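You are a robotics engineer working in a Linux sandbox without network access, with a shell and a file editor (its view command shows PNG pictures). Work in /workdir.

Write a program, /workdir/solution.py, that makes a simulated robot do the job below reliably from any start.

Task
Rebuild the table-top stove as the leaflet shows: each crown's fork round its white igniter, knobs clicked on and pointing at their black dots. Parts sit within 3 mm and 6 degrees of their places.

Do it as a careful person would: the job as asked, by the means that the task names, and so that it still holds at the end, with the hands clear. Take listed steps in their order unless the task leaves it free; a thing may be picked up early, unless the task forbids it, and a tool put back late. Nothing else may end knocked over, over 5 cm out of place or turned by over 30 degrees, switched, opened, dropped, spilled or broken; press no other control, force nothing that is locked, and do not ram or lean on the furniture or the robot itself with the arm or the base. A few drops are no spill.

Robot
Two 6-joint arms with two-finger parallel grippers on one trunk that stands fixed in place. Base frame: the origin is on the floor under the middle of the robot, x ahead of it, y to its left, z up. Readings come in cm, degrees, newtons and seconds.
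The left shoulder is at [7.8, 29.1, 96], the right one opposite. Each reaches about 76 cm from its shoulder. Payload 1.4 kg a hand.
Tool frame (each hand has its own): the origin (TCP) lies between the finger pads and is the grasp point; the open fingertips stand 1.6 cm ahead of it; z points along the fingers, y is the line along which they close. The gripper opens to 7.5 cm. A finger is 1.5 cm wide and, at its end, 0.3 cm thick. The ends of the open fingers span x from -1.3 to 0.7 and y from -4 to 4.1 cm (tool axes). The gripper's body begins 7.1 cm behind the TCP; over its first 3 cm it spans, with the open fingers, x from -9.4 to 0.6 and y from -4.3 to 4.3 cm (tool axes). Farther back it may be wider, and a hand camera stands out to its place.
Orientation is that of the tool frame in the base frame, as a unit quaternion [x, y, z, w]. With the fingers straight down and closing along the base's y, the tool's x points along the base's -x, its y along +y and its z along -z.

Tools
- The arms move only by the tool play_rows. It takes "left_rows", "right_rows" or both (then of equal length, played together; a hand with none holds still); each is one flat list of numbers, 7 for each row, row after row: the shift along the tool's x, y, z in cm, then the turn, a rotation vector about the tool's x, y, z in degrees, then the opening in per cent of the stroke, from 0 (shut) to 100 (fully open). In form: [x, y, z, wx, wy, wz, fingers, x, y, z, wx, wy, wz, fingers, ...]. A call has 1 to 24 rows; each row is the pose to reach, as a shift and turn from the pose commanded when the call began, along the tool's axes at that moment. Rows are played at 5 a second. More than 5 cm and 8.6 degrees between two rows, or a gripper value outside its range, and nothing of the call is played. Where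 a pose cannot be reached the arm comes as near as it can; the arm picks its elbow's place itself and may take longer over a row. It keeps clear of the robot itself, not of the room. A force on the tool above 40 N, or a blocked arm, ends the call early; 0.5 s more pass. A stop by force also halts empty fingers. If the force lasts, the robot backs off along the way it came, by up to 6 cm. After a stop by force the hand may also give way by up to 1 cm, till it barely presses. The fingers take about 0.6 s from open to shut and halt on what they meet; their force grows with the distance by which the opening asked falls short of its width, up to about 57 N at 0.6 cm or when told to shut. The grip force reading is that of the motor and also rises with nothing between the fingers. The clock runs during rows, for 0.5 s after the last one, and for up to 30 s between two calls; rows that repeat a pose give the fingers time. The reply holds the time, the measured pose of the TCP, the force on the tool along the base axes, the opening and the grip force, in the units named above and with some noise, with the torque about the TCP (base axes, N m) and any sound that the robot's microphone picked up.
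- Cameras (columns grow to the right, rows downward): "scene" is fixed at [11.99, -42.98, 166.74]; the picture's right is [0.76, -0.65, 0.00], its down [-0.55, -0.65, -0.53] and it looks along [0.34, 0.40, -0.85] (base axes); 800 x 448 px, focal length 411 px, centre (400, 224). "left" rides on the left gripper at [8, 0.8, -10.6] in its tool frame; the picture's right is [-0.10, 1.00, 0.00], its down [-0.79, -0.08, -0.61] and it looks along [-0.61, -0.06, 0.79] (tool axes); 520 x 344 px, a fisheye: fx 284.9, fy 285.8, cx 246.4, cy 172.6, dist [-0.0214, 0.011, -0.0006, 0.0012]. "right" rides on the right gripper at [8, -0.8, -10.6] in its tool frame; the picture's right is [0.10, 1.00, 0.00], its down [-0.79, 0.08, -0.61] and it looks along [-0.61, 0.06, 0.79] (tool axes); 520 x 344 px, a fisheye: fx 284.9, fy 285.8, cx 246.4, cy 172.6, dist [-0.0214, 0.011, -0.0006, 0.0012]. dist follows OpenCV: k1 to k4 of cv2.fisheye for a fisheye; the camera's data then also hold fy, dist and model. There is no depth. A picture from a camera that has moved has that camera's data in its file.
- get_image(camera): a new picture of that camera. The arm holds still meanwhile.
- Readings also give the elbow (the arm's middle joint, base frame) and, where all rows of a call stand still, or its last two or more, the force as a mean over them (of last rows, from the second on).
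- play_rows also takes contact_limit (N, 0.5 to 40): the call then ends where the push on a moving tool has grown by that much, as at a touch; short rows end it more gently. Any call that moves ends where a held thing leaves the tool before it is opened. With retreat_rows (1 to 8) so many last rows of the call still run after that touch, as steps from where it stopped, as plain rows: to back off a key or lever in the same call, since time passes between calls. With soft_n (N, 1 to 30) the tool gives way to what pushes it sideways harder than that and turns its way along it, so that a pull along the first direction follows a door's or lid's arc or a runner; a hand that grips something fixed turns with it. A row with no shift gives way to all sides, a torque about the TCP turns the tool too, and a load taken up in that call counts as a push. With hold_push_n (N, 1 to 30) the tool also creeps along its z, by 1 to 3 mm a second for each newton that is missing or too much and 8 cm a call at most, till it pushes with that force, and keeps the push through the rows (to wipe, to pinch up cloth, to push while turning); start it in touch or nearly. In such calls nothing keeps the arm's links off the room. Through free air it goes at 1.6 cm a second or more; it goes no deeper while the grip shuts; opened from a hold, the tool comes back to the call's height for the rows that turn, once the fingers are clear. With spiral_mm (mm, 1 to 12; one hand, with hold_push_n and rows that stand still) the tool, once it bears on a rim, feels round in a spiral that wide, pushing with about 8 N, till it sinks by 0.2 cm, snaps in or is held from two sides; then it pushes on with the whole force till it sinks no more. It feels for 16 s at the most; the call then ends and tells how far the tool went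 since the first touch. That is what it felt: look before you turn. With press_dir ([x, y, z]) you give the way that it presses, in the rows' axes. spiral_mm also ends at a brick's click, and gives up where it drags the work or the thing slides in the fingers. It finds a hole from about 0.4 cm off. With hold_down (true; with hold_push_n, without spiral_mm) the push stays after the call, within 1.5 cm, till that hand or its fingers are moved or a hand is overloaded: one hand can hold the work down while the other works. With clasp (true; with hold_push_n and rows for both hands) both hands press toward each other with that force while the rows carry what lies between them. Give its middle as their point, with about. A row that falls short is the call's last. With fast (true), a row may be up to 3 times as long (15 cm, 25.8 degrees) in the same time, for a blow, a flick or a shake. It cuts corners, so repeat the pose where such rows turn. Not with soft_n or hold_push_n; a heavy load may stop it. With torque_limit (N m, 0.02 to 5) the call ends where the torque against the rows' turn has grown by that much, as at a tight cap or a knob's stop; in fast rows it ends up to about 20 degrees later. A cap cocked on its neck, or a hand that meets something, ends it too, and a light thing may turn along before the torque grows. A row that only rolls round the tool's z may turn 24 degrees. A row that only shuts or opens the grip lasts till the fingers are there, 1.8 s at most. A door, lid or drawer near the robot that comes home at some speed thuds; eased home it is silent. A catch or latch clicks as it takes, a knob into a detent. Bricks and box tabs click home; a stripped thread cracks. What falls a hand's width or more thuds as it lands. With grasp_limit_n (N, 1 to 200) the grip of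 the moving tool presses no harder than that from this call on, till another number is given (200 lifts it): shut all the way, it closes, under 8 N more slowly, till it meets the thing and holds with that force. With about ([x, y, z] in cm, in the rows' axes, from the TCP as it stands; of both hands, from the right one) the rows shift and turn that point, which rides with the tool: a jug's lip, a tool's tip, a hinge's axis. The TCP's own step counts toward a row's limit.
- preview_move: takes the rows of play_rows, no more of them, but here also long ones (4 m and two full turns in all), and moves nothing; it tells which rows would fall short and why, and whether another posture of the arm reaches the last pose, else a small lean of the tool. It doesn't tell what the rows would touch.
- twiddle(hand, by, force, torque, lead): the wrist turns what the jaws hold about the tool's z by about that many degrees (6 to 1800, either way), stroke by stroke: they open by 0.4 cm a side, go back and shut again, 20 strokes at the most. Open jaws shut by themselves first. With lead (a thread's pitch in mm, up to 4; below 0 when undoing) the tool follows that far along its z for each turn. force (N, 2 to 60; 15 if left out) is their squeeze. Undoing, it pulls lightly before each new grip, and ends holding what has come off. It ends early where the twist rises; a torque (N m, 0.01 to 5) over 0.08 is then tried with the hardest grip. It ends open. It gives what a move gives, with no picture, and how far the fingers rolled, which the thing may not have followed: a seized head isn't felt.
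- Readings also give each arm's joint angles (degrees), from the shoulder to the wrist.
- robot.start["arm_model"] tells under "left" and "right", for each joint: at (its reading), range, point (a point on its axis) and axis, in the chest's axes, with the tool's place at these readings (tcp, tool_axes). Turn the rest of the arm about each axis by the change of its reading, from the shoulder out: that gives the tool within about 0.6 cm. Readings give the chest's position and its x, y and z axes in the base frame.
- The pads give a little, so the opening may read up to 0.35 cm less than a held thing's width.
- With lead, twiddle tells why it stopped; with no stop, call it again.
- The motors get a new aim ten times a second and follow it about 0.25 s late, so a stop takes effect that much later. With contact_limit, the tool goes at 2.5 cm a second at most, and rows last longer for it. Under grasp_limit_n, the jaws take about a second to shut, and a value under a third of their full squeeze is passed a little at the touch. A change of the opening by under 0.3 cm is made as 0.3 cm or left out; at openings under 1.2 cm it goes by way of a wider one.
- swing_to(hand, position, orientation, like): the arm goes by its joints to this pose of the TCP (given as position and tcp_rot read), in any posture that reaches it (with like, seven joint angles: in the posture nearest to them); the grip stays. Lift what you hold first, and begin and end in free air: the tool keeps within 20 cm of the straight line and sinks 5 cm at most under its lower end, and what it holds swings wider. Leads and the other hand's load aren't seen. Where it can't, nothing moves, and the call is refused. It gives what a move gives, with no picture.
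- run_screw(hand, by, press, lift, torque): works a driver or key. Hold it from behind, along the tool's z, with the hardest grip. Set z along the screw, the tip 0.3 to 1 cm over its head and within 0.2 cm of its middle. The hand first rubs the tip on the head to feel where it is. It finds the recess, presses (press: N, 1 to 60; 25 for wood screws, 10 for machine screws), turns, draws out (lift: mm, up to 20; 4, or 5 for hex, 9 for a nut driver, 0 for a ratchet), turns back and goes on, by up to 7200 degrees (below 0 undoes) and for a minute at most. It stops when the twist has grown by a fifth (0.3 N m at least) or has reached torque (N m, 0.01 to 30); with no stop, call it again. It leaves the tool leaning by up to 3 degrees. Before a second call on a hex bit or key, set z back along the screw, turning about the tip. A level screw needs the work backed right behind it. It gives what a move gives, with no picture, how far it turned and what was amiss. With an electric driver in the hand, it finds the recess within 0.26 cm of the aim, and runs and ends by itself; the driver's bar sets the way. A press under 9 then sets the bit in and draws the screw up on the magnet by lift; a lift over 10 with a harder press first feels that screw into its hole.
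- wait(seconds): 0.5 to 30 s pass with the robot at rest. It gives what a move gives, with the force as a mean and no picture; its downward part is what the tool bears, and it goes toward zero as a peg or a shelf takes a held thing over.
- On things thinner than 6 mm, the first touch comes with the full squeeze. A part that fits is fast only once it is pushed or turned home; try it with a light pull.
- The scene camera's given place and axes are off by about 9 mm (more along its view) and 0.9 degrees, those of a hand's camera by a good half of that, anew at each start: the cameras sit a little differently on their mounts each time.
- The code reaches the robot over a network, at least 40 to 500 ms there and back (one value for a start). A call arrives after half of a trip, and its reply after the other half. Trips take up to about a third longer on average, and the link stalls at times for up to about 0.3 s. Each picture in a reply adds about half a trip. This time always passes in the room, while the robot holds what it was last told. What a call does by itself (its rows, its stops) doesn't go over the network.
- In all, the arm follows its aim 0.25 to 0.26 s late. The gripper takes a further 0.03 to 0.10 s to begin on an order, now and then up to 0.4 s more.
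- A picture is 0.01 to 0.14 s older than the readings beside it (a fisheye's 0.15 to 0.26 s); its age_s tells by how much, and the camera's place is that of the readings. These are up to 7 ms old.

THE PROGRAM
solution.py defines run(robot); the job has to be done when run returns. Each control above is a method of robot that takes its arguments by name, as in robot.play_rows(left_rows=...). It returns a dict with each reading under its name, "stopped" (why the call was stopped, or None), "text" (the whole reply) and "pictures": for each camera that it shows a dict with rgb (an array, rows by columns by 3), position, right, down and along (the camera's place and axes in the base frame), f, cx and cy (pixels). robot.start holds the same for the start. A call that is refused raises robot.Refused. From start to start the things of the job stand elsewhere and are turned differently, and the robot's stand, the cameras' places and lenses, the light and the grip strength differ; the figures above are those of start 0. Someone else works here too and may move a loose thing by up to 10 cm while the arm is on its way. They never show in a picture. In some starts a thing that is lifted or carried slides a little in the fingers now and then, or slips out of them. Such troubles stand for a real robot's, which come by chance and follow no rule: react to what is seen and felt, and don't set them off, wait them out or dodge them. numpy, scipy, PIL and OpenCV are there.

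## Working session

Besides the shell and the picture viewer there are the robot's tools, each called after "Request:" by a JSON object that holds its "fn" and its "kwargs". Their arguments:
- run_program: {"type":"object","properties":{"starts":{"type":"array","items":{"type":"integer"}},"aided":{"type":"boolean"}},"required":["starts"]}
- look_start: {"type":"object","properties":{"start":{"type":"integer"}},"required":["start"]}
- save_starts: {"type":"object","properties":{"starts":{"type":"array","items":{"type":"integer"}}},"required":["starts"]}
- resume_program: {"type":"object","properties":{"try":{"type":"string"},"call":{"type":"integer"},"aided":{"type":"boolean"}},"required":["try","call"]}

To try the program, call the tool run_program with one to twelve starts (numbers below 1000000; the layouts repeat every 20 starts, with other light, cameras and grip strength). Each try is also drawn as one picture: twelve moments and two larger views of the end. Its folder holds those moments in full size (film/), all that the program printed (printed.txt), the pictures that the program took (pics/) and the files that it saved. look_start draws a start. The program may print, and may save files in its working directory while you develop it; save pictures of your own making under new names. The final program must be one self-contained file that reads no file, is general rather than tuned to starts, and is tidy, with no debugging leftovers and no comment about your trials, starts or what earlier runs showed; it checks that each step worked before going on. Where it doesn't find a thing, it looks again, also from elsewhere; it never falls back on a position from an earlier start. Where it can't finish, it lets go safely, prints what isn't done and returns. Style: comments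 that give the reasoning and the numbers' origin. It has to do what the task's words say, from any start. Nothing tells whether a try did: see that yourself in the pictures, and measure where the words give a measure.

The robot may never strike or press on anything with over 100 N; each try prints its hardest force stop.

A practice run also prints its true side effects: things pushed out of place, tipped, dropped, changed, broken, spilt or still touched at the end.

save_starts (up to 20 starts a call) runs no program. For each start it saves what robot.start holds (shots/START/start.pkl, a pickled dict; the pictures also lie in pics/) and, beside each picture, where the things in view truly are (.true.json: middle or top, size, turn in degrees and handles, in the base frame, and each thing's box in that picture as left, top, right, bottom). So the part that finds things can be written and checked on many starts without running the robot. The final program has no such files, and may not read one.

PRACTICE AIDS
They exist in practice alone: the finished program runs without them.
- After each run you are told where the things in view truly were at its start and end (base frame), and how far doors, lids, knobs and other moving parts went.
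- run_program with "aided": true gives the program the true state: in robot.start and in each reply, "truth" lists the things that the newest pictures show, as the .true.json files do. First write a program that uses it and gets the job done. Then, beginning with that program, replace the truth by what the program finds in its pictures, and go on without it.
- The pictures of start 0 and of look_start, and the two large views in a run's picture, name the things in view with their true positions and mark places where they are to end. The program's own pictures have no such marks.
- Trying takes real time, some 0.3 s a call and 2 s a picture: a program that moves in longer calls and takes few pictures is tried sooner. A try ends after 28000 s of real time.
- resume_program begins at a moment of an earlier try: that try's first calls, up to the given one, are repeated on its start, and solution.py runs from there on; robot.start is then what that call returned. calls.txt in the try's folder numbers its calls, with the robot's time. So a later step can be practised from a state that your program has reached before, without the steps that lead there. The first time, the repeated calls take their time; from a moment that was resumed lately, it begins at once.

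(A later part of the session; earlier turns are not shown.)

Request:
{"fn": "run_program", "kwargs": {"starts": [11,2,0,7], "aided": true}}

```text
start 11: the program ran to its end; ended at 625 s after 368 calls; force stops 0; side effects: none; picture: runs/009_start11/film.png
truly, at the start (base frame, cm): table-top stove middle [56.4, -6.1, 77.4], turned -91.0 degrees; large burner crown middle [38.0, 3.0, 74.8], turned -163.0 degrees; large burner disc middle [51.1, -34.8, 74.6], turned -124.0 degrees; pan support middle [65.8, 27.7, 76.1], turned 138.0 degrees; small burner crown middle [40.3, -13.6, 74.8], turned -159.0 degrees; small burner disc middle [40.5, -41.7, 74.6], turned -46.0 degrees; pan support middle [64.6, -37.0, 76.1], turned 88.0 degrees; medium burner crown middle [37.7, -6.1, 74.8], turned 91.0 degrees; medium burner disc middle [47.7, -44.9, 74.6], turned 96.0 degrees; pan support middle [41.1, 26.0, 76.1], turned -39.0 degrees; red stove knob middle [38.1, 11.7, 75.2], turned -75.0 degrees; red stove knob middle [34.5, -21.6, 75.2], turned 106.0 degrees; red stove knob middle [38.2, -31.9, 75.2], turned -20.0 degrees
truly, at the end (base frame, cm): table-top stove middle [56.4, -6.1, 77.4], turned -91.0 degrees; large burner crown middle [58.9, 7.9, 80.2], turned -90.0 degrees; large burner disc middle [59.6, 7.9, 81.0], turned -109.0 degrees; pan support middle [59.5, 7.9, 80.9], turned 90.0 degrees; small burner crown middle [58.8, -6.2, 80.2], turned -90.0 degrees; small burner disc middle [59.4, -6.2, 81.0], turned 30.0 degrees; pan support middle [59.3, -20.2, 80.9], turned 179.0 degrees; medium burner crown middle [58.6, -20.1, 80.2], turned -90.0 degrees; medium burner disc middle [59.2, -20.1, 81.0], turned 141.0 degrees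; pan support middle [59.5, -6.2, 80.9], turned -91.0 degrees; red stove knob middle [48.9, 8.0, 80.2], turned -90.0 degrees; red stove knob middle [48.8, -6.0, 80.2], turned -93.0 degrees; red stove knob middle [48.7, -20.0, 80.2], turned -89.0 degrees
w 3.37
  #95 c353 fix NO 0.84/109 d0.02 load 0.69  [-0.   0.   0.  -0.1 -0.3 -0.1] at [-7.58  0.02  1.63] lean 0.2 yaw 0.0 w 3.37
  push_in c353
    press 1 [-7.56  0.05  0.37] [1.8, 2.2, 3.7]
    #96 c356 fix NO 0.84/108 d0.11 load 0.70  [-0.   0.1 -0.   0.1  0.1  0. ] at [-7.55  0.04  0.38] lean 0.6 yaw 0.1 w 3.37
  click c356
    press 10 [-7.67 -0.09  0.13] [-1.7, -1.4, 11.8]
    SOUND heard: snap
    press 16 [-7.73 -0.06 -0.07] [0.6, 1.2, 16.4]
    press 22 [-7.92 -0.16 -0.3 ] [-0.4, 0.5, 23.0]
    press 27 [-8.03 -0.21 -0.44] [-2.1, 0.6, 27.3]
    press 32 [-8.21 -0.3  -0.91] [-0.8, -0.8, 30.1]
    press 1 [-7.58 -0.04  0.19] [-2.2, -1.2, 1.9]
  #97 c363 fix NO 0.88/106 d0.05 load 0.72  [-0.   0.1 -0.   0.1  0.2  0.7] at [-7.59 -0.03  0.2 ] lean 0.9 yaw -0.3 w 3.37
  press 0 [-7.5  -0.1   0.22] [1.5, 1.5, 1.5]
  #98 c367 fix 0.58/197 d0.10
knob seated, off by [0.06 0.11 0.59 0.39]
.............................................................................................................................................................................................................................................................................................................................................................................................................................................................................................................................................................................................................................................................................................................................................................................................................................................................................................................................................................................................................................................................................................................................................................................................................................................................................................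...............................................................................................................................................................................................................................................................
calls 368 pics 98 robot time 625.0 real 1366 {'swing_to': 2, 'get_image': 138, 'play_rows': 1193}

start 2: the program ran to its end; ended at 656 s after 449 calls; force stops 0; side effects: none; picture: runs/009_start2/film.png
truly, at the start (base frame, cm): table-top stove middle [56.6, 5.3, 77.4], turned -91.0 degrees; large burner crown middle [40.2, 17.3, 74.8], turned 0.0 degrees; large burner disc middle [52.7, -32.9, 74.6], turned -106.0 degrees; pan support middle [60.6, 37.3, 76.1], turned 130.0 degrees; small burner crown middle [35.9, 0.5, 74.8], turned -89.0 degrees; small burner disc middle [46.6, -23.0, 74.6], turned -58.0 degrees; pan support middle [67.1, -28.1, 76.1], turned -117.0 degrees; medium burner crown middle [40.0, 8.0, 74.8], turned 82.0 degrees; medium burner disc middle [43.7, -33.1, 74.6], turned 161.0 degrees; pan support middle [40.9, 39.0, 76.1], turned -129.0 degrees; red stove knob middle [33.3, 26.7, 75.2], turned -79.0 degrees; red stove knob middle [39.4, -9.8, 75.2], turned 62.0 degrees; red stove knob middle [39.6, -22.8, 75.2], turned -18.0 degrees
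truly, at the end (base frame, cm): table-top stove middle [56.6, 5.3, 77.4], turned -91.0 degrees; large burner crown middle [59.1, 19.3, 80.2], turned -91.0 degrees; large burner disc middle [59.7, 19.3, 81.0], turned -90.0 degrees; pan support middle [59.7, 19.2, 80.9], turned 89.0 degrees; small burner crown middle [59.0, 5.3, 80.2], turned -91.0 degrees; small burner disc middle [59.6, 5.3, 81.0], turned -28.0 degrees; pan support middle [59.3, -8.7, 80.9], turned -91.0 degrees; medium burner crown middle [58.7, -8.8, 80.2], turned -90.0 degrees; medium burner disc middle [59.3, -8.8, 81.0], turned -155.0 degrees; pan support middle [59.5, 5.3, 80.9], turned 179.0 degrees; red stove knob middle [49.1, 19.4, 80.2], turned -91.0 degrees; red stove knob middle [49.0, 5.4, 80.2], turned -91.0 degrees; red stove knob middle [48.8, -8.6, 80.2], turned -90.0 degrees
 w 3.24
  #113 c434 fix 0.73/216 d0.03 load 0.71  [ 0.  -0.  -0.1  0.3 -1.  -0.1] at [-7.6  -0.02  1.6 ] lean 0.1 yaw -0.2 w 3.24
  push_in c434
    press 1 [-7.66  0.01  0.24] [-1.2, 0.8, 3.1]
    #114 c437 fix 0.71/196 d0.08 load 0.74  [-0.  -0.  -0.1  0.1 -0.5  0.1] at [-7.62 -0.01  0.35] lean 0.7 yaw -0.2 w 3.24
  click c437
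    press 10 [-7.72  0.01  0.17] [-1.1, 0.9, 9.1]
    SOUND heard: snap
    press 16 [-7.76  0.01 -0.04] [0.7, -0.5, 17.0]
    press 22 [-7.81  0.13 -0.15] [-0.3, 0.0, 23.1]
    press 27 [-8.02  0.22 -0.39] [-0.4, -1.0, 26.4]
    press 32 [-8.23  0.31 -0.91] [-1.4, 0.5, 29.6]
    press 1 [-7.65 -0.03  0.21] [-3.5, 1.2, -0.5]
  #115 c444 fix 0.72/204 d0.02 load 0.73  [-0.  -0.  -0.1  0.1 -1.2  0.4] at [-7.64 -0.01  0.22] lean 0.2 yaw -0.2 w 3.24
  press 0 [-7.63 -0.05  0.22] [-0.3, 0.3, 2.2]
  #116 c448 fix 0.59/291 d0.06
knob seated, off by [0.03 0.07 1.82 0.15]
............................................................................................................................................................................................................................................................................................................................................................................................................................................................................................................................................................................................................................................................................................................................................................................................................................................................................................................................................................................................................................................................................................................................................................................................................................................................................................................................................................................................................................................................................................................................................................
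calls 449 pics 116 robot time 656.3 real 1365 {'swing_to': 2, 'get_image': 127, 'play_rows': 1198}

start 0: the program ran to its end; ended at 879 s after 553 calls; force stops 0; side effects: none; picture: runs/009_start0/film.png
truly, at the start (base frame, cm): table-top stove middle [60.2, 2.3, 77.4], turned -90.0 degrees; large burner crown middle [42.0, 14.1, 74.8], turned -141.0 degrees; large burner disc middle [56.8, -27.7, 74.6], turned -79.0 degrees; pan support middle [63.3, 34.8, 76.1], turned 157.0 degrees; small burner crown middle [40.8, -2.6, 74.8], turned 164.0 degrees; small burner disc middle [54.3, -35.8, 74.6], turned 89.0 degrees; pan support middle [72.9, -30.4, 76.1], turned -98.0 degrees; medium burner crown middle [43.7, 5.0, 74.8], turned 89.0 degrees; medium burner disc middle [43.0, -26.6, 74.6], turned -151.0 degrees; pan support middle [46.4, 37.1, 76.1], turned -97.0 degrees; red stove knob middle [41.0, 23.2, 75.2], turned -104.0 degrees; red stove knob middle [40.6, -10.1, 75.2], turned -109.0 degrees; red stove knob middle [42.5, -16.7, 75.2], turned -49.0 degrees
truly, at the end (base frame, cm): table-top stove middle [60.2, 2.3, 77.4], turned -90.0 degrees; large burner crown middle [62.6, 16.4, 80.2], turned -90.0 degrees; large burner disc middle [63.2, 16.4, 81.0], turned -49.0 degrees; pan support middle [63.2, 16.5, 80.9], turned 90.0 degrees; small burner crown middle [62.7, 2.3, 80.2], turned -90.0 degrees; small burner disc middle [54.3, -35.8, 74.6], turned 89.0 degrees; pan support middle [63.3, -11.7, 80.9], turned -90.0 degrees; medium burner crown middle [62.6, -11.7, 80.2], turned -89.0 degrees; medium burner disc middle [63.2, -11.8, 81.0], turned -136.0 degrees; pan support middle [63.3, 2.3, 80.9], turned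 180.0 degrees; red stove knob middle [52.6, 16.3, 80.2], turned -91.0 degrees; red stove knob middle [52.6, 2.3, 80.2], turned -86.0 degrees; red stove knob middle [52.6, -11.7, 80.2], turned -89.0 degrees
.6 w 3.24
  #150 c538 fix 0.70/171 d0.11 load 0.66  [ 0.   0.   0.   0.1 -0.1 -0.2] at [-7.57  0.08  1.57] lean 0.2 yaw 0.5 w 3.24
  push_in c538
    press 1 [-7.8  -0.07  0.4 ] [-3.0, 2.6, 2.4]
    #151 c541 fix 0.66/147 d0.19 load 0.63  [ 0.  -0.  -0.   0.  -0.3 -0.1] at [-7.77  0.11  0.46] lean 0.3 yaw -0.5 w 3.24
  click c541
    press 10 [-7.97  0.06  0.18] [-1.2, 0.4, 10.6]
    SOUND heard: snap
    press 16 [-8.01  0.18 -0.09] [0.3, -0.2, 16.6]
    press 22 [-8.29  0.39 -0.41] [-0.2, 0.1, 22.4]
    press 27 [-8.53  0.51 -1.  ] [-2.4, 0.9, 25.6]
    press 32 [-8.64  0.47 -1.16] [-2.0, -0.1, 29.4]
    press 1 [-7.67  0.24  0.31] [-3.6, 1.7, 0.9]
  #152 c548 fix 0.68/152 d0.13 load 0.63  [ 0.  -0.  -0.  -0.5 -1.4 -0.2] at [-7.79  0.14  0.31] lean 1.7 yaw 0.4 w 3.22
  press 0 [-7.82  0.11  0.31] [-1.5, 0.1, 2.2]
  #153 c552 fix 0.55/251 d0.15
knob seated, off by [0.09 0.05 2.62 1.61]
.............................................................................................................................................................................................................................................................................................................................................................................................................................................................................................................................................................................................................................................................................................................................................................................................................................................................................................................................................................................................................................................................................................................................................................................................................................................................................................................................................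...............................................................................................................................................................................................................
calls 553 pics 153 robot time 878.5 real 1600 {'swing_to': 3, 'get_image': 151, 'play_rows': 1384}

start 7: the program ran to its end; ended at 745 s after 460 calls; force stops 0; side effects: none; picture: runs/009_start7/film.png
truly, at the start (base frame, cm): table-top stove middle [65.3, -3.5, 77.4], turned -89.0 degrees; large burner crown middle [46.8, 9.8, 74.8], turned 124.0 degrees; large burner disc middle [56.7, -31.5, 74.6], turned -124.0 degrees; pan support middle [67.1, 30.6, 76.1], turned -68.0 degrees; small burner crown middle [46.6, -8.7, 74.8], turned -175.0 degrees; small burner disc middle [45.5, -30.3, 74.6], turned -9.0 degrees; pan support middle [75.8, -33.8, 76.1], turned -5.0 degrees; medium burner crown middle [47.5, 0.2, 74.8], turned 95.0 degrees; medium burner disc middle [51.7, -41.8, 74.6], turned -132.0 degrees; pan support middle [49.1, 32.5, 76.1], turned 76.0 degrees; red stove knob middle [48.0, 19.1, 75.2], turned -69.0 degrees; red stove knob middle [44.7, -15.2, 75.2], turned -104.0 degrees; red stove knob middle [49.9, -21.6, 75.2], turned -99.0 degrees
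truly, at the end (base frame, cm): table-top stove middle [65.3, -3.5, 77.4], turned -89.0 degrees; large burner crown middle [67.4, 10.6, 80.2], turned -89.0 degrees; large burner disc middle [68.1, 10.6, 81.0], turned -54.0 degrees; pan support middle [68.3, -3.4, 80.9], turned -88.0 degrees; small burner crown middle [67.8, -3.4, 80.2], turned -89.0 degrees; small burner disc middle [68.4, -3.4, 81.0], turned 5.0 degrees; pan support middle [68.7, -17.4, 80.9], turned 2.0 degrees; medium burner crown middle [68.1, -17.4, 80.2], turned -88.0 degrees; medium burner disc middle [51.7, -41.8, 74.6], turned -132.0 degrees; pan support middle [67.9, 10.6, 80.9], turned 1.0 degrees; red stove knob middle [57.4, 10.3, 80.2], turned -87.0 degrees; red stove knob middle [57.7, -3.7, 80.2], turned -92.0 degrees; red stove knob middle [58.1, -17.7, 80.2], turned -90.0 degrees
1 w 3.28
  #111 c445 fix 0.64/158 d0.05 load 0.65  [ 0.1  0.   0.   0.3 -0.4  0.1] at [-7.61 -0.07  1.7 ] lean 0.1 yaw -0.1 w 3.28
  push_in c445
    press 1 [-7.64 -0.01  0.25] [-1.3, -0.4, 2.6]
    #112 c448 fix 0.64/140 d0.09 load 0.66  [ 0.1  0.   0.   0.4 -0.6 -0.2] at [-7.58 -0.03  0.31] lean 0.1 yaw 0.3 w 3.28
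  click c448
    press 10 [-7.72 -0.06 -0.03] [-0.1, -0.2, 11.7]
    press 16 [-7.93 -0.04 -0.28] [0.0, -0.1, 16.3]
    SOUND heard: snap
    press 22 [-8.21 -0.27 -0.71] [0.1, 0.4, 22.1]
    press 27 [-8.36 -0.28 -1.13] [-2.7, -0.5, 25.5]
    press 32 [-8.53 -0.33 -1.57] [-0.9, 0.2, 28.4]
    press 1 [-7.6  -0.01  0.23] [2.0, 1.4, 2.8]
  #113 c455 fix 0.65/147 d0.05 load 0.68  [ 0.1  0.   0.   0.6 -0.8 -0.3] at [-7.62 -0.03  0.18] lean 0.5 yaw 0.1 w 3.28
  press 0 [-7.63 -0.03  0.17] [-0.4, -0.2, 1.7]
  #114 c459 fix 0.56/221 d0.07
knob seated, off by [0.05 0.02 1.87 0.01]
............................................................................................................................................................................................................................................................................................................................................................................................................................................................................................................................................................................................................................................................................................................................................................................................................................................................................................................................................................................................................................................................................................................................................................................................................................................................................................................................................................................................................................................................................................................................................................
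calls 460 pics 114 robot time 745.0 real 1554 {'swing_to': 3, 'get_image': 144, 'play_rows': 1370}
```

```bash
cd /workdir && for s in 0 7 2 11; do echo == $s; grep -E "TAKE|Setback|seated|Not done|SLID|STOP|SOUND| NO [0-9.]* *\[" runs/009_start$s/printed.txt | cut -c1-170; done
```

```text
== 0
TAKE large crown left [-17.8   11.31] tilt 35 head -66 cost 3.5 final c17
large crown seated, off by [0.01 0.04 0.33 0.55]
TAKE medium crown left [-17.09   2.6 ] tilt 10 head 1 cost 10.8 [-17.   4.] c44
TAKE medium crown right [-16.71   3.89] tilt 35 head 59 cost 4.3 final c59
medium crown seated, off by [0.04 0.03 0.43 0.05]
TAKE small crown left [-19.68  -5.43] tilt 46 head -106 cost 7.2 final c90
Setback: the small crown does not lie as it was seen before.
TAKE small crown left [-16.12   3.57] tilt 19 head -71 cost 12.2 [-17.   8.] c97
TAKE small crown left [-16.75   7.88] tilt 44 head -60 cost 5.7 final c112
small crown seated, off by [0.07 0.01 0.48 0.28]
TAKE large disc right [ -3.42 -29.99] tilt 10 head 0 cost 10.6 [-17.  -4.] c140
TAKE large disc left [-17.18  -4.04] tilt 35 head -59 cost 3.9 final c158
large disc seated, off by [ 0.06 -0.07  0.04  0.  ]
TAKE medium disc right [-17.35 -29.89] tilt 35 head 15 cost 3.3 final c183
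    #54 c210 fix 0.67/488 d0.16 load 0.53 SLID [ 0.2  0.1 -0.1  0.6 -1.7  0.9] at [  2.93 -14.15   1.67] lean 1.5 yaw 14.6 w 4.87
medium disc seated, off by [ 0.1  -0.03  0.4   0.  ]
TAKE small disc right [ -6.07 -38.14] tilt 46 head -15 cost 6.3 final c226
Setback: the small disc does not lie as it was seen before.
TAKE small disc right [ -6.07 -38.15] tilt 46 head -15 cost 6.3 final c242
Setback: the small disc does not lie as it was seen before.
TAKE small disc right [ -6.03 -38.13] tilt 46 head -15 cost 6.2 final c258
Setback: the small disc does not lie as it was seen before.
TAKE small disc right [ -6.04 -38.13] tilt 46 head -15 cost 6.2 final c274
Setback: the small disc does not lie as it was seen before.
TAKE small disc right [ -6.05 -38.11] tilt 46 head -15 cost 6.2 final c290
Setback: the small disc does not lie as it was seen before.
TAKE small disc right [ -6.03 -38.08] tilt 46 head -15 cost 6.2 final c306
Setback: the small disc does not lie as it was seen before.
TAKE small disc right [ -6.03 -38.11] tilt 46 head -15 cost 6.1 final c322
Setback: the small disc does not lie as it was seen before.
TAKE small disc right [ -6.03 -38.08] tilt 46 head -15 cost 6.2 final c338
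Setback: the small disc does not lie as it was seen before.
Not done: small disc at 0.0
TAKE pan support left [ 3.14 32.51] tilt 30 head 22 cost 4.6 final c342
pan support seated, off by [ 0.1  -0.03  0.4   0.13]
TAKE pan support right [ 12.11 -32.82] tilt 44 head 36 cost 5.1 final c370
  #113 c384 fix 0.58/487 d0.35 load 0.61 SLID [ 0.2  0.3  0.1  0.5 -0.2  0.5] at [  2.92 -14.85   2.45] lean 2.2 yaw 88.6 w 0.67
pan support seated, off by [ 0.08 -0.04  0.2   0.15]
TAKE pan support left [-13.75  34.72] tilt 35 head 37 cost 3.6 final c406
pan support seated, off by [ 0.15 -0.02  0.39  0.1 ]
TAKE knob left [-19.3   20.86] tilt 10 head -8 cost 0.6 final c438
    SOUND heard: snap
knob seated, off by [0.07 0.11 1.25 0.49]
TAKE knob right [-17.88 -18.93] tilt 10 head 39 cost 1.1 final c475
    SOUND heard: snap
knob seated, off by [0.05 0.12 0.33 0.67]
TAKE knob left [-19.88 -12.26] tilt 25 head -44 cost 3.7 final c522
  #149 c533 fix 0.72/211 d0.26 load 0.71 SLID [ 0.2  0.  -0.1 -0.7 -2.3  3.3] at [-8.03 -0.19  4.5 ] lean 2.4 yaw -3.6 w 3.24
    SOUND heard: snap
knob seated, off by [0.09 0.05 2.62 1.61]
== 7
TAKE large crown left [-18.67  13.45] tilt 0 head -116 cost 12.2 [-18.67  13.45] c15
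TAKE large crown left [-18.63  13.36] tilt 46 head -60 cost 5.7 final c31
large crown seated, off by [0.03 0.02 0.18 0.08]
TAKE medium crown left [-18.24   4.09] tilt 10 head 4 cost 12.0 [-18.24   4.09] c62
TAKE medium crown right [-18.05   4.18] tilt 44 head 59 cost 5.5 final c79
medium crown seated, off by [0.01 0.02 0.27 0.  ]
TAKE small crown right [-18.85  -5.26] tilt 50 head -55 cost 13.2 final c114
small crown seated, off by [0.04 0.01 0.38 0.75]
TAKE large disc right [ -9.03 -28.18] tilt 10 head -44 cost 12.7 [-17.  -4.] c148
TAKE large disc left [-17.17  -4.04] tilt 46 head -59 cost 6.2 final c165
Setback: the fingers closed to 0.0 cm, which is not the large disc.
TAKE large disc left [-16.83  -3.91] tilt 46 head -59 cost 6.2 final c178
large disc seated, off by [ 0.1  -0.02  0.1   0.  ]
TAKE medium disc right [-14.69 -38.38] tilt 44 head -29 cost 5.0 final c199
Setback: the medium disc does not lie as it was seen before.
Not done: medium disc at -14.0
TAKE small disc right [-20.38 -26.44] tilt 52 head 0 cost 8.0 final c216
  #58 c227 fix 0.74/281 d0.14 load 0.63 SLID [ 0.5 -0.   0.1  0.4 -3.3 -1.2] at [ 2.29 -0.4   5.27] lean 3.5 yaw 16.0 w 3.97
small disc seated, off by [0.08 0.02 0.99 0.  ]
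TAKE pan support left [-15.42  36.5 ] tilt 40 head 29 cost 5.9 final c257
pan support seated, off by [ 0.02 -0.    0.18  0.1 ]
TAKE pan support right [  9.14 -30.7 ] tilt 52 head 26 cost 10.8 final c289
    #80 c321 fix 0.55/377 d0.11 load 0.69 SLID [-0.1 -0.1  0.3 -0.3 -0.4 -0.1] at [  2.99 -13.86   0.07] lean 0.5 yaw 89.9 w 0.67
pan support seated, off by [ 0.04 -0.02  0.34  0.09]
TAKE pan support left [ 1.76 33.95] tilt 50 head -23 cost 7.4 final c325
pan support seated, off by [0.02 0.02 0.17 0.23]
TAKE knob left [-17.09  23.14] tilt 25 head 2 cost 2.1 final c354
    SOUND heard: snap
knob seated, off by [0.07 0.04 1.07 0.26]
TAKE knob right [-15.93 -17.76] tilt 19 head 9 cost 1.2 final c383
Setback: the knob does not lie as it was seen before.
TAKE knob right [-19.71 -22.42] tilt 19 head 3 cost 1.2 final c388
Setback: the knob does not lie as it was seen before.
TAKE knob right [-21.42 -24.78] tilt 19 head 5 cost 1.2 final c392
    SOUND heard: snap
knob seated, off by [0.04 0.08 1.49 0.28]
TAKE knob right [-20.93 -11.23] tilt 30 head 15 cost 3.2 final c424
    SOUND heard: snap
knob seated, off by [0.05 0.02 1.87 0.01]
== 2
TAKE large crown left [-16.51  12.36] tilt 25 head 59 cost 4.1 final c17
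large crown seated, off by [0.03 0.02 0.72 0.49]
TAKE medium crown left [-17.17   2.59] tilt 10 head -7 cost 10.2 [-17.17   2.59] c48
TAKE medium crown right [-17.     2.44] tilt 30 head 74 cost 3.8 final c63
medium crown seated, off by [0.04 0.02 0.38 0.02]
TAKE small crown left [-20.08  -5.02] tilt 35 head -28 cost 4.7 final c93
small crown seated, off by [ 0.06 -0.    0.56  0.3 ]
TAKE large disc right [ -3.41 -38.22] tilt 10 head 0 cost 9.6 [-17.  -4.] c116
TAKE large disc left [-17.    -4.02] tilt 25 head -30 cost 2.5 final c132
large disc seated, off by [ 0.05 -0.14  0.47  0.  ]
TAKE medium disc right [-12.61 -37.88] tilt 30 head -14 cost 2.7 final c165
medium disc seated, off by [ 0.   -0.04  0.17  0.  ]
TAKE small disc right [ -9.7  -28.26] tilt 46 head 15 cost 6.2 final c195
Setback: the small disc is not where it was.
TAKE small disc right [ -9.63 -28.32] tilt 46 head 15 cost 6.2 final c201
small disc seated, off by [ 0.09 -0.04  0.43  0.  ]
TAKE pan support left [ 3.71 32.04] tilt 19 head -4 cost 3.0 final c233
pan support seated, off by [ 0.03 -0.03  0.36  0.12]
TAKE pan support right [ 10.95 -33.28] tilt 25 head 18 cost 2.4 final c259
pan support seated, off by [ 0.07 -0.02  0.11  0.  ]
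TAKE pan support left [-16.08  33.57] tilt 25 head 6 cost 2.2 final c286
pan support seated, off by [ 0.03 -0.    0.34  0.11]
TAKE knob left [-23.5   21.17] tilt 10 head 6 cost 0.5 final c317
  #89 c331 fix 0.75/198 d0.04 load 0.76 SLID [ 0.1 -0.1 -0.2 -0.2  1.5 -0.9] at [-7.75 14.05  1.77] lean 0.6 yaw 0.5 w 3.38
    SOUND heard: snap
knob seated, off by [0.07 0.05 1.39 0.32]
TAKE knob right [-16.79 -28.23] tilt 10 head 68 cost 1.3 final c350
    SOUND heard: snap
knob seated, off by [0.07 0.08 0.49 0.44]
TAKE knob right [-17.03 -15.23] tilt 30 head 129 cost 8.1 final c389
Setback: the knob does not lie as it was seen before.
TAKE knob right [-17.01 -15.37] tilt 5 head 0 cost 9.2 [-17. -12.] c393
TAKE knob left [-16.68 -11.65] tilt 14 head -75 cost 3.0 final c408
    SOUND heard: snap
knob seated, off by [0.03 0.07 1.82 0.15]
== 11
TAKE large crown left [-18.32   8.35] tilt 35 head -88 cost 4.2 final c17
large crown seated, off by [0.02 0.02 0.17 0.53]
TAKE medium crown right [-19.33  -0.17] tilt 30 head 138 cost 9.1 final c43
medium crown seated, off by [0.05 0.01 0.57 0.34]
TAKE small crown right [-15.84  -8.21] tilt 35 head -38 cost 4.5 final c88
small crown seated, off by [0.04 0.01 0.5  0.01]
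TAKE large disc right [ -5.13 -28.68] tilt 48 head 14 cost 10.1 final c113
large disc seated, off by [0.25 0.06 0.6  0.  ]
TAKE medium disc right [ -8.45 -38.79] tilt 25 head -29 cost 1.8 final c138
medium disc seated, off by [ 0.08 -0.1   0.35  0.  ]
TAKE small disc right [-15.65 -35.7 ] tilt 35 head -30 cost 3.7 final c159
small disc seated, off by [ 0.04 -0.08  0.67  0.  ]
TAKE pan support left [ 9.07 33.95] tilt 25 head 2 cost 5.6 final c184
pan support seated, off by [ 0.01 -0.02  0.27  0.33]
TAKE pan support right [  8.33 -30.87] tilt 30 head -46 cost 2.6 final c211
Setback: the right arm cannot reach [ 12.4 -27.   -0.2].
TAKE pan support right [  8.58 -30.68] tilt 30 head -46 cost 2.6 final c216
pan support seated, off by [ 0.09 -0.03  0.45  0.68]
TAKE pan support left [-15.95  32.47] tilt 40 head 2 cost 4.9 final c248
pan support seated, off by [0.08 0.01 0.29 0.1 ]
TAKE knob left [-18.66  17.78] tilt 10 head 9 cost 1.4 final c275
    SOUND heard: snap
knob seated, off by [0.08 0.03 0.53 0.15]
TAKE knob right [-18.12 -25.94] tilt 10 head 65 cost 0.8 final c303
    SOUND heard: snap
  #89 c329 fix 0.74/196 d0.02 load 0.78 SLID [ 0.   0.2 -0.1  0.   2.  -1. ] at [ -7.71 -14.04   0.3 ] lean 1.4 yaw 1.4 w 3.37
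knob seated, off by [0.07 0.03 0.69 0.56]
TAKE knob right [-21.81 -15.61] tilt 0 head -23 cost 3.1 final c333
    SOUND heard: snap
knob seated, off by [0.06 0.11 0.59 0.39]
```

View /workdir/runs/009_start0/film.png

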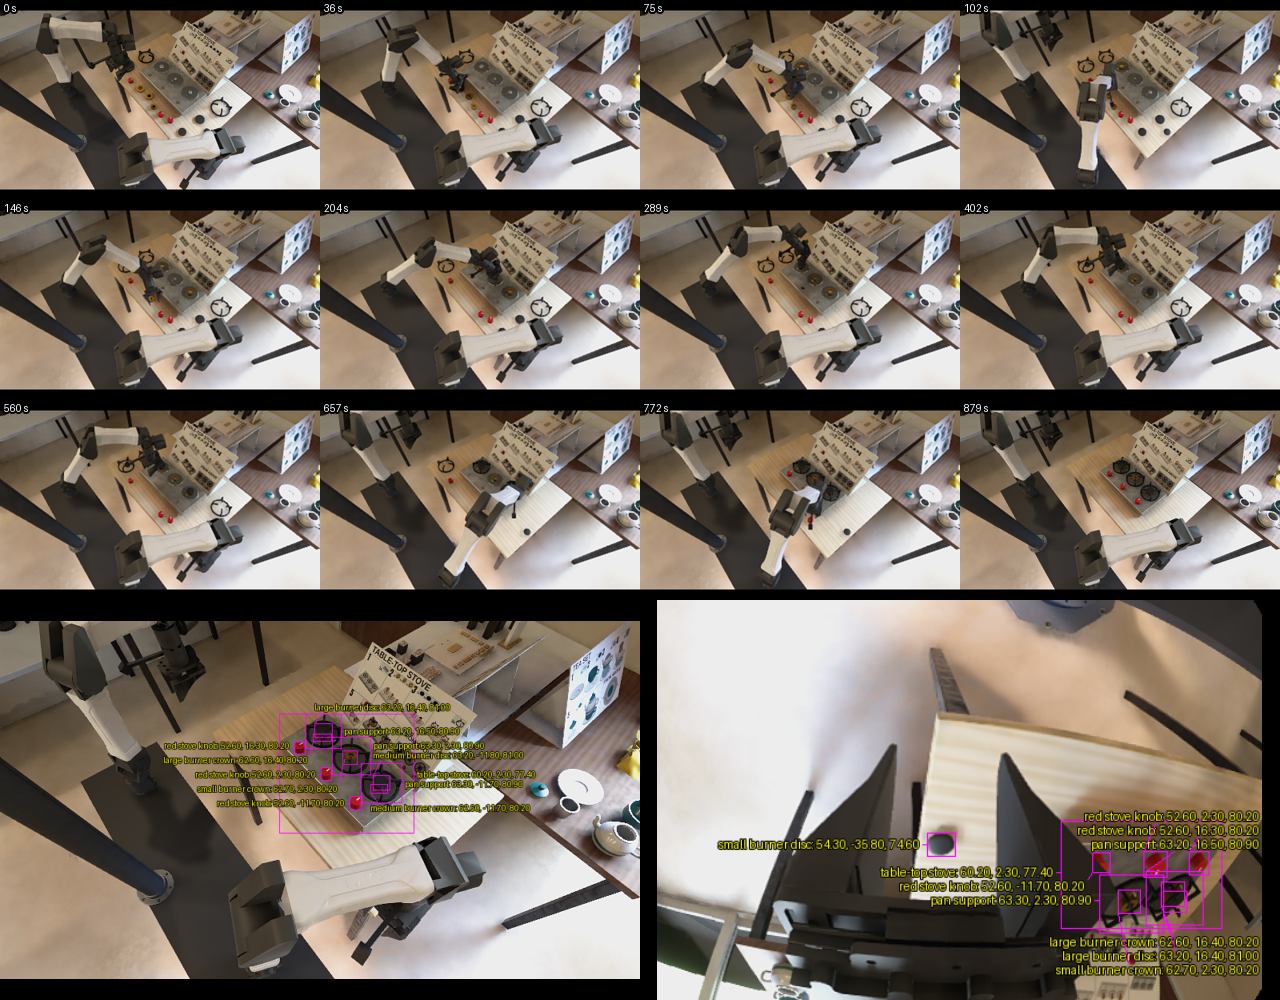

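```bash
cd /workdir && wc -l src/*.py w/dbg.py && cat src/00_head.py src/10_geom.py src/12_kin.py src/15_models.py
```

```text
    7 src/00_head.py
  155 src/10_geom.py
   54 src/12_kin.py
  120 src/15_models.py
  178 src/20_vision.py
  209 src/25_parts.py
  247 src/30_arm.py
  119 src/40_plan.py
  264 src/50_job.py
   59 w/dbg.py
 1412 total
import itertools

import cv2
import numpy as np
from scipy.ndimage import gaussian_filter1d
from scipy.spatial import ConvexHull
from scipy.spatial.transform import Rotation


# ----------------------------------------------------------------------------------------------
# Poses: 4 x 4 matrices, lengths in cm, angles in degrees.
# ----------------------------------------------------------------------------------------------

def pose(position=(0, 0, 0), axes=None):
    T = np.eye(4)
    T[:3, 3] = position
    if axes is not None:
        T[:3, :3] = axes
    return T


def turn(x=0.0, y=0.0, z=0.0):
    """The rotation matrix of a rotation vector."""
    return cv2.Rodrigues(np.radians([x, y, z]))[0]


def upright(x, y, z, yaw=0.0):
    return pose((x, y, z), turn(z=yaw))


def inverse(T):
    return pose(-T[:3, :3].T @ T[:3, 3], T[:3, :3].T)


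def carry(T, points):
    return np.asarray(points, float) @ T[:3, :3].T + T[:3, 3]


def step(v):
    """The pose that a small shift (3) and turn (3) stand for."""
    return pose(v[:3], turn(*v[3:]))


def unstep(T):
    return np.r_[T[:3, 3], Rotation.from_matrix(T[:3, :3]).as_rotvec(degrees=True)]


def shifted(T, by):
    return pose(by) @ T


def yaw_of(T):
    return np.degrees(np.arctan2(T[1, 0], T[0, 0]))


def lean_of(T):
    return np.degrees(np.arccos(np.clip(T[2, 2], -1, 1)))


def wrap(angle, period=360.0):
    return (angle + period / 2) % period - period / 2


def norm(v):
    return np.linalg.norm(v, axis=-1)


def bearing(v):
    return np.degrees(np.arctan2(v[1], v[0]))


def level(angle):
    """The level unit vector with this bearing."""
    return np.array([np.cos(np.radians(angle)), np.sin(np.radians(angle)), 0.0])


def unit(v):
    return v / (norm(v)[..., None] + 1e-12)


# ----------------------------------------------------------------------------------------------
# Shapes: the edges that a camera sees of a thing, and convex solids for what the thing hides.
# ----------------------------------------------------------------------------------------------

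class Shape:
    def __init__(self):
        self.solids, self.walls = [], []
        self.points, self.tangents = np.zeros((2, 0, 3))

    def solid(self, corners):
        corners = np.asarray(corners, float)
        planes = ConvexHull(corners).equations
        planes = planes[np.unique(planes.round(4) + 0.0, axis=0, return_index=True)[1]]
        middle = corners.mean(0)
        self.solids.append((planes, middle, norm(corners - middle).max()))

    def add(self, points, tangents):
        self.points, self.tangents = np.vstack([self.points, points]), np.vstack([self.tangents, tangents])

    def line(self, a, b, count):
        a, b = np.asarray(a, float), np.asarray(b, float)
        self.add(a + (np.arange(count)[:, None] + 0.5) / count * (b - a), np.tile(unit(b - a), (count, 1)))

    def path(self, corners, count):
        for a, b in zip(corners, corners[1:]):
            self.line(a, b, count)

    def circle(self, x, y, z, radius, count):
        a = (np.arange(count) + 0.5) * 2 * np.pi / count
        self.add(np.c_[x + radius * np.cos(a), y + radius * np.sin(a), np.full(count, z)],
                 np.c_[-np.sin(a), np.cos(a), 0 * a])

    def box(self, low, high, counts=(0, 0, 0), yaw=0.0):
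        """A box, with so many samples on its edges along x, y and z."""
        picks = np.array(list(itertools.product((0, 1), repeat=3)))
        corners = np.where(picks, high, low) @ turn(z=yaw).T
        self.solid(corners)
        for i, j in itertools.combinations(range(8), 2):
            differs = np.flatnonzero(picks[i] != picks[j])
            if len(differs) == 1 and counts[differs[0]]:
                self.line(corners[i], corners[j], counts[differs[0]])

    def lathe(self, x, y, profile, counts, wall=True):
        """A convex solid of revolution from its (radius, height) corners, with samples on each."""
        self.solid([(x, y, z) + r * level(a) for r, z in profile for a in np.arange(16) * 22.5])
        for (r, z), count in zip(profile, counts):
            if count:
                self.circle(x, y, z, r, count)
        if wall:
            self.walls.append((x, y, *profile[0], *profile[1]))

    def edges(self, eye):
        """Points and tangents of all creases, and of the round walls' outlines as seen from eye."""
        points, tangents = [self.points], [self.tangents]
        share = np.array([[0.15], [0.38], [0.62], [0.85]])
        for x, y, r0, z0, r1, z1 in self.walls:
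            away = eye[:2] - (x, y)
            radius = r0 + (r1 - r0) * (eye[2] - z0) / (z1 - z0)
            half = np.degrees(np.arccos(np.clip(radius / (norm(away) + 1e-9), -1, 1)))
            for side in (-1, 1):
                out = level(bearing(away) + side * half)
                a, b = (x, y, z0) + r0 * out, (x, y, z1) + r1 * out
                points.append(a + share * (b - a))
                tangents.append(np.tile(unit(b - a), (4, 1)))
        return np.vstack(points), np.vstack(tangents)

    def hides(self, eye, points, grow):
        """Which points have one of the solids, grown by so much, between them and the eye."""
        hidden = np.zeros(len(points), bool)
        rays = eye - points
        ways = unit(rays)
        for planes, middle, radius in self.solids:
            near = np.flatnonzero((eye - middle) @ (eye - middle) - (ways @ (eye - middle)) ** 2
                                  < (radius + 2 * abs(grow)) ** 2)
            if len(near):
                outside = points[near] @ planes[:, :3].T + planes[:, 3] - grow
                rate = rays[near] @ planes[:, :3].T
                crossing = -outside / np.where(np.abs(rate) < 1e-9, 1e-9, rate)
                enters = np.where(rate < -1e-9, crossing, 0).max(1)
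                leaves = np.where(rate < -1e-9, 1, crossing).min(1)
                hidden[near] |= np.maximum(enters, 0) < np.minimum(leaves, 1)
        return hidden


# ----------------------------------------------------------------------------------------------
# The arm's geometry, from robot.start["arm_model"]: a turret, three parallel pitch joints, a
# sideways wrist joint and a roll. side is 1 for the left arm and -1 for its mirror image.
# ----------------------------------------------------------------------------------------------

DOWN = np.diag([-1.0, 1.0, -1.0])
UPPER_ARM, FOREARM, WRIST = 26.4, np.array([-6.0, 0.0, 24.5]), 7.4
WRIST_TO_TCP = np.array([4.4, 0.0, 16.63])
STRAIGHT = np.degrees(np.arctan2(-FOREARM[0], FOREARM[2]))  # the elbow's reading when it is straight
LOWEST, HIGHEST = np.array([[-148, -88, STRAIGHT, -88, 2, -118], [173, 118, 175, 88, 178, 118]])


def turret(side):
    return np.array([6.0, 30.0 * side, 96.0])


def leaning(heading, tilt):
    """Tool axes with the fingers tilted from straight down towards this heading, the camera behind."""
    return turn(z=heading) @ turn(y=-tilt) @ DOWN


def forward(side, q):
    T = upright(*turret(side), -side * q[0])
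    for link, joint in (((2, 0, 0), turn(y=q[1])), ((0, 0, UPPER_ARM), turn(y=q[2])), (FOREARM, turn(y=q[3] - 180)),
                        ((0, 0, -WRIST), turn(x=side * (q[4] - 90)) @ turn(z=side * q[5]) @ DOWN)):
        T = T @ pose(link, joint)
    return T @ pose(WRIST_TO_TCP)


def joints_for(side, T):
    """The elbow-up joint angles for poses T (..., 4, 4), and how many cm of reach are left over."""
    wrist = T[..., :3, 3] - T[..., :3, :3] @ WRIST_TO_TCP - turret(side)
    azimuth = np.arctan2(wrist[..., 1], wrist[..., 0])
    c, s = np.cos(azimuth)[..., None], np.sin(azimuth)[..., None]
    R = T[..., :3, :3] @ DOWN
    x, y, z = c * R[..., 0, :] + s * R[..., 1, :], c * R[..., 1, :] - s * R[..., 0, :], R[..., 2, :]
    pitch, sideways = np.arctan2(x[..., 2], z[..., 2]), np.arcsin(np.clip(-y[..., 2], -1, 1))
    out = norm(wrist[..., :2]) - 2 + WRIST * np.sin(pitch)
    up = wrist[..., 2] + WRIST * np.cos(pitch)
    span, forearm = np.hypot(out, up), norm(FOREARM)
    bend = np.arccos(np.clip((span ** 2 - UPPER_ARM ** 2 - forearm ** 2) / (2 * UPPER_ARM * forearm), -1, 1))
    shoulder = np.arctan2(out, up) - np.arctan2(forearm * np.sin(bend), UPPER_ARM + forearm * np.cos(bend))
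    elbow = bend + np.radians(STRAIGHT)
    q = np.stack([-side * azimuth, shoulder, elbow, pitch + np.pi - shoulder - elbow, np.pi / 2 + side * sideways,
                  side * np.arctan2(y[..., 0], y[..., 1])], axis=-1)
    return np.degrees(q), UPPER_ARM + forearm - span


def jacobian(side, q):
    """Shift (cm) and turn (degrees) of the tool along its own axes for a degree of each joint."""
    back = inverse(forward(side, q))
    return np.stack([unstep(back @ forward(side, q + d)) for d in np.eye(6) * 0.01], axis=1) / 0.01


# ----------------------------------------------------------------------------------------------
# The stove, its parts and the hand. The sizes are measured from close-up pictures.
# The stove's frame lies in the middle of its top, x away from the knobs, y towards the large
# burner. A part's frame lies in the middle of its foot and has the stove's axes when it is home.
# ----------------------------------------------------------------------------------------------

STOVE_HEIGHT = 4.75                   # of its top over the table
STATIONS = (14.0, -14.0, 0.0)         # y of the large, the medium and the small burner
BURNER_X, SPINDLE_X = 3.0, -7.6
PLATE_TOP, CROWN_HEIGHT, SPIGOT = 0.57, 1.6, 0.53
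CROWN_RADII = (2.79, 2.34, 1.89)


def stove_shape():
    s = Shape()
    s.box((-10.85, -21.3, -3.85), (10.55, 21.3, 0))
    # The rounded rim shines differently from each side, so it gets few samples.
    s.path([(-10.85, -21.33, 0), (10.55, -21.33, 0), (10.55, 21.33, 0), (-10.85, 21.33, 0), (-10.85, -21.33, 0)], 22)
    s.path([(10.6, -21.43, -3.83), (-10.95, -21.43, -3.83), (-10.95, 21.43, -3.83), (10.6, 21.43, -3.83)], 22)
    for y, boss, igniter in zip(STATIONS, (1.535, 1.19, 0.83), (3.55, 3.05, 2.6)):
        s.lathe(BURNER_X, y, [(5.33, 0), (5.33, 0.37), (5.1, PLATE_TOP)], (64, 64, 64), wall=False)
        s.lathe(BURNER_X, y, [(boss, PLATE_TOP), (boss, 1.2), (boss - 0.12, 1.35)], (24, 24, 24))
        s.circle(BURNER_X, y, 1.35, 0.23, 8)
        s.lathe(BURNER_X - igniter, y, [(0.2, PLATE_TOP), (0.2, 1.8)], ())
        s.circle(-5.0, y, 0, 0.245, 12)
        s.lathe(SPINDLE_X, y, [(1.19, 0), (1.19, 0.18)], (0, 28), wall=False)
        s.lathe(SPINDLE_X, y, [(0.275, 0.18), (0.275, 1.26), (0.175, 1.36)], (0, 0, 8))
        for tip, foot, aside, half in ((-7.13, -7.89, 2.68, 0.3), (-9.0, -9.59, 1.9, 0.23), (-9.78, -10.29, 0, 0.17)):
            flame = [(tip, y + aside, 0), (foot, y + aside + half, 0), (foot, y + aside - half, 0)]
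            s.path(flame + flame[:1], 3)
    return s


def crown_shape(radius, hole):
    s = Shape()
    s.lathe(0, 0, [(radius, 0), (radius, CROWN_HEIGHT - 0.01)], (48, 48))
    s.circle(0, 0, CROWN_HEIGHT - 0.01, hole, 32)
    for y in (-0.735, 0.365):
        s.box((-radius - 1.19, y, 0), (-radius + 0.1, y + 0.37, 0.42), (5, 2, 2))
    return s


def disc_shape(radius, spigot):
    s = Shape()
    s.lathe(0, 0, [(spigot, 0.1), (spigot, SPIGOT), (spigot - 0.1, 0)], (0, 0, 36))
    s.lathe(0, 0, [(radius, SPIGOT), (radius, 1.0), (0.7 * radius, 1.1), (0.1, 1.2)], (48, 48))
    return s


def support_shape():
    s = Shape()
    for a in range(0, 360, 15):
        s.solid([r * level(b) + (0, 0, z) for b in (a, a + 15) for r in (5.45, 6.1) for z in (0, 0.71)])
    for radius, z in itertools.product((5.4, 6.1), (0, 0.71)):
        s.circle(0, 0, z, radius, 72)
    for yaw in (45, 135, 225, 315):
        s.box((5.49, -0.3, 0.71), (6.07, 0.3, 3.3), (0, 0, 6), yaw)
        s.box((2.46, -0.3, 3.3), (6.07, 0.3, 4.2), (8, 2, 2), yaw)
    return s


def knob_shape():
    s = Shape()
    s.lathe(0, 0, [(1.745, 0), (1.585, 2.37)], (36, 48))
    s.line((0.19, -0.175, 2.4), (0.19, 0.175, 2.4), 2)
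    for y in (-0.175, 0.175):
        s.line((0.19, y, 2.4), (1.5, y, 2.4), 8)
    return s


def finger_outlines(width):
    """The fingers' outer front edges, tips and inner back edges, in the tool's frame."""
    s = Shape()
    for side in (-1, 1):
        def at(corners):
            return [(x, side * (width / 2 + y), z) for x, y, z in corners]
        s.path(at([(0.65, 0.215, 1.6), (0.5, 0.54, 0.4), (0.465, 0.745, -0.7), (0.5, 1.435, -2.5),
                   (0.42, 2.285, -4.3), (0.755, 2.34, -5.6)]), 8)
        s.path(at([(0.65, 0.04, 1.6), (0.65, 0.16, 1.6)]), 3)
        if width > 2:
            s.path(at([(-0.745, 0, 1.6), (-1.77, 0, 0.5), (-3.0, 0.09, -0.8), (-4.28, 0.175, -2.2)]), 8)
    return s


# Cuts through a finger from its tip back: z, x of its back edge, thickness at its front edge.
FINGER_CUTS = ((1.6, -0.75, 0.25), (-0.7, -3.0, 0.75), (-4.3, -6.8, 2.3), (-7.0, -9.4, 2.4))


def hand_shape(width):
    s = Shape()
    for side, cuts in itertools.product((-1, 1), zip(FINGER_CUTS, FINGER_CUTS[1:])):
        s.solid([(x, side * (width / 2 + y), z) for z, back, thick in cuts
                 for x, y in ((0.6, 0), (0.6, thick), (back, 0), (back, 0.3))])
    s.box((-9.4, -6.2, -12), (0.9, 6.2, -5.9))
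    return s


def hand_points(width):
    """Points on the outside of the hand, in the tool's frame, and the radius of a ball round each."""
    z = np.array([1.6, 0.6, -0.7, -1.9, -3.1, -4.3, -5.9])
    back, thick = (np.interp(-z, -np.array(FINGER_CUTS)[:, 0], np.array(FINGER_CUTS)[:, k]) for k in (1, 2))
    balls = [np.c_[x + 0 * z, side * (width / 2 + y + 0 * z), z, 0 * z] for side in (-1, 1)
             for x, y in ((0.65, thick), (back / 2, thick / 2), (back, 0.25))]
    balls += [[(x, y, -7.4, 1.5) for x in (-0.6, -4, -7.9) for y in (-4.7, -2, 2, 4.7)]]
    balls += [[(3, 0, -12, 1.2), (6, 0, -12, 1.2), (8.9, -0.8, -11.8, 1.65), (8.9, 0.8, -11.8, 1.65)]]  # the camera
    balls += [[(-4.4, 0, -12, 4.5), (-4.4, 0, -16.6, 4.5)]]
    balls = np.vstack(balls)
    return balls[:, :3], balls[:, 3]


def leaflet_shape():
    s = Shape()
    s.solid([(x, y, z) for y in (-21, 21) for x, z in ((15, -STOVE_HEIGHT), (34, -STOVE_HEIGHT), (25, 21))])
    return s


FINGER_CORNER = np.array([0.65, 0.0, 1.6])  # the lowest point of a finger that tilts forward
STOVE, LEAFLET = stove_shape(), leaflet_shape()
```

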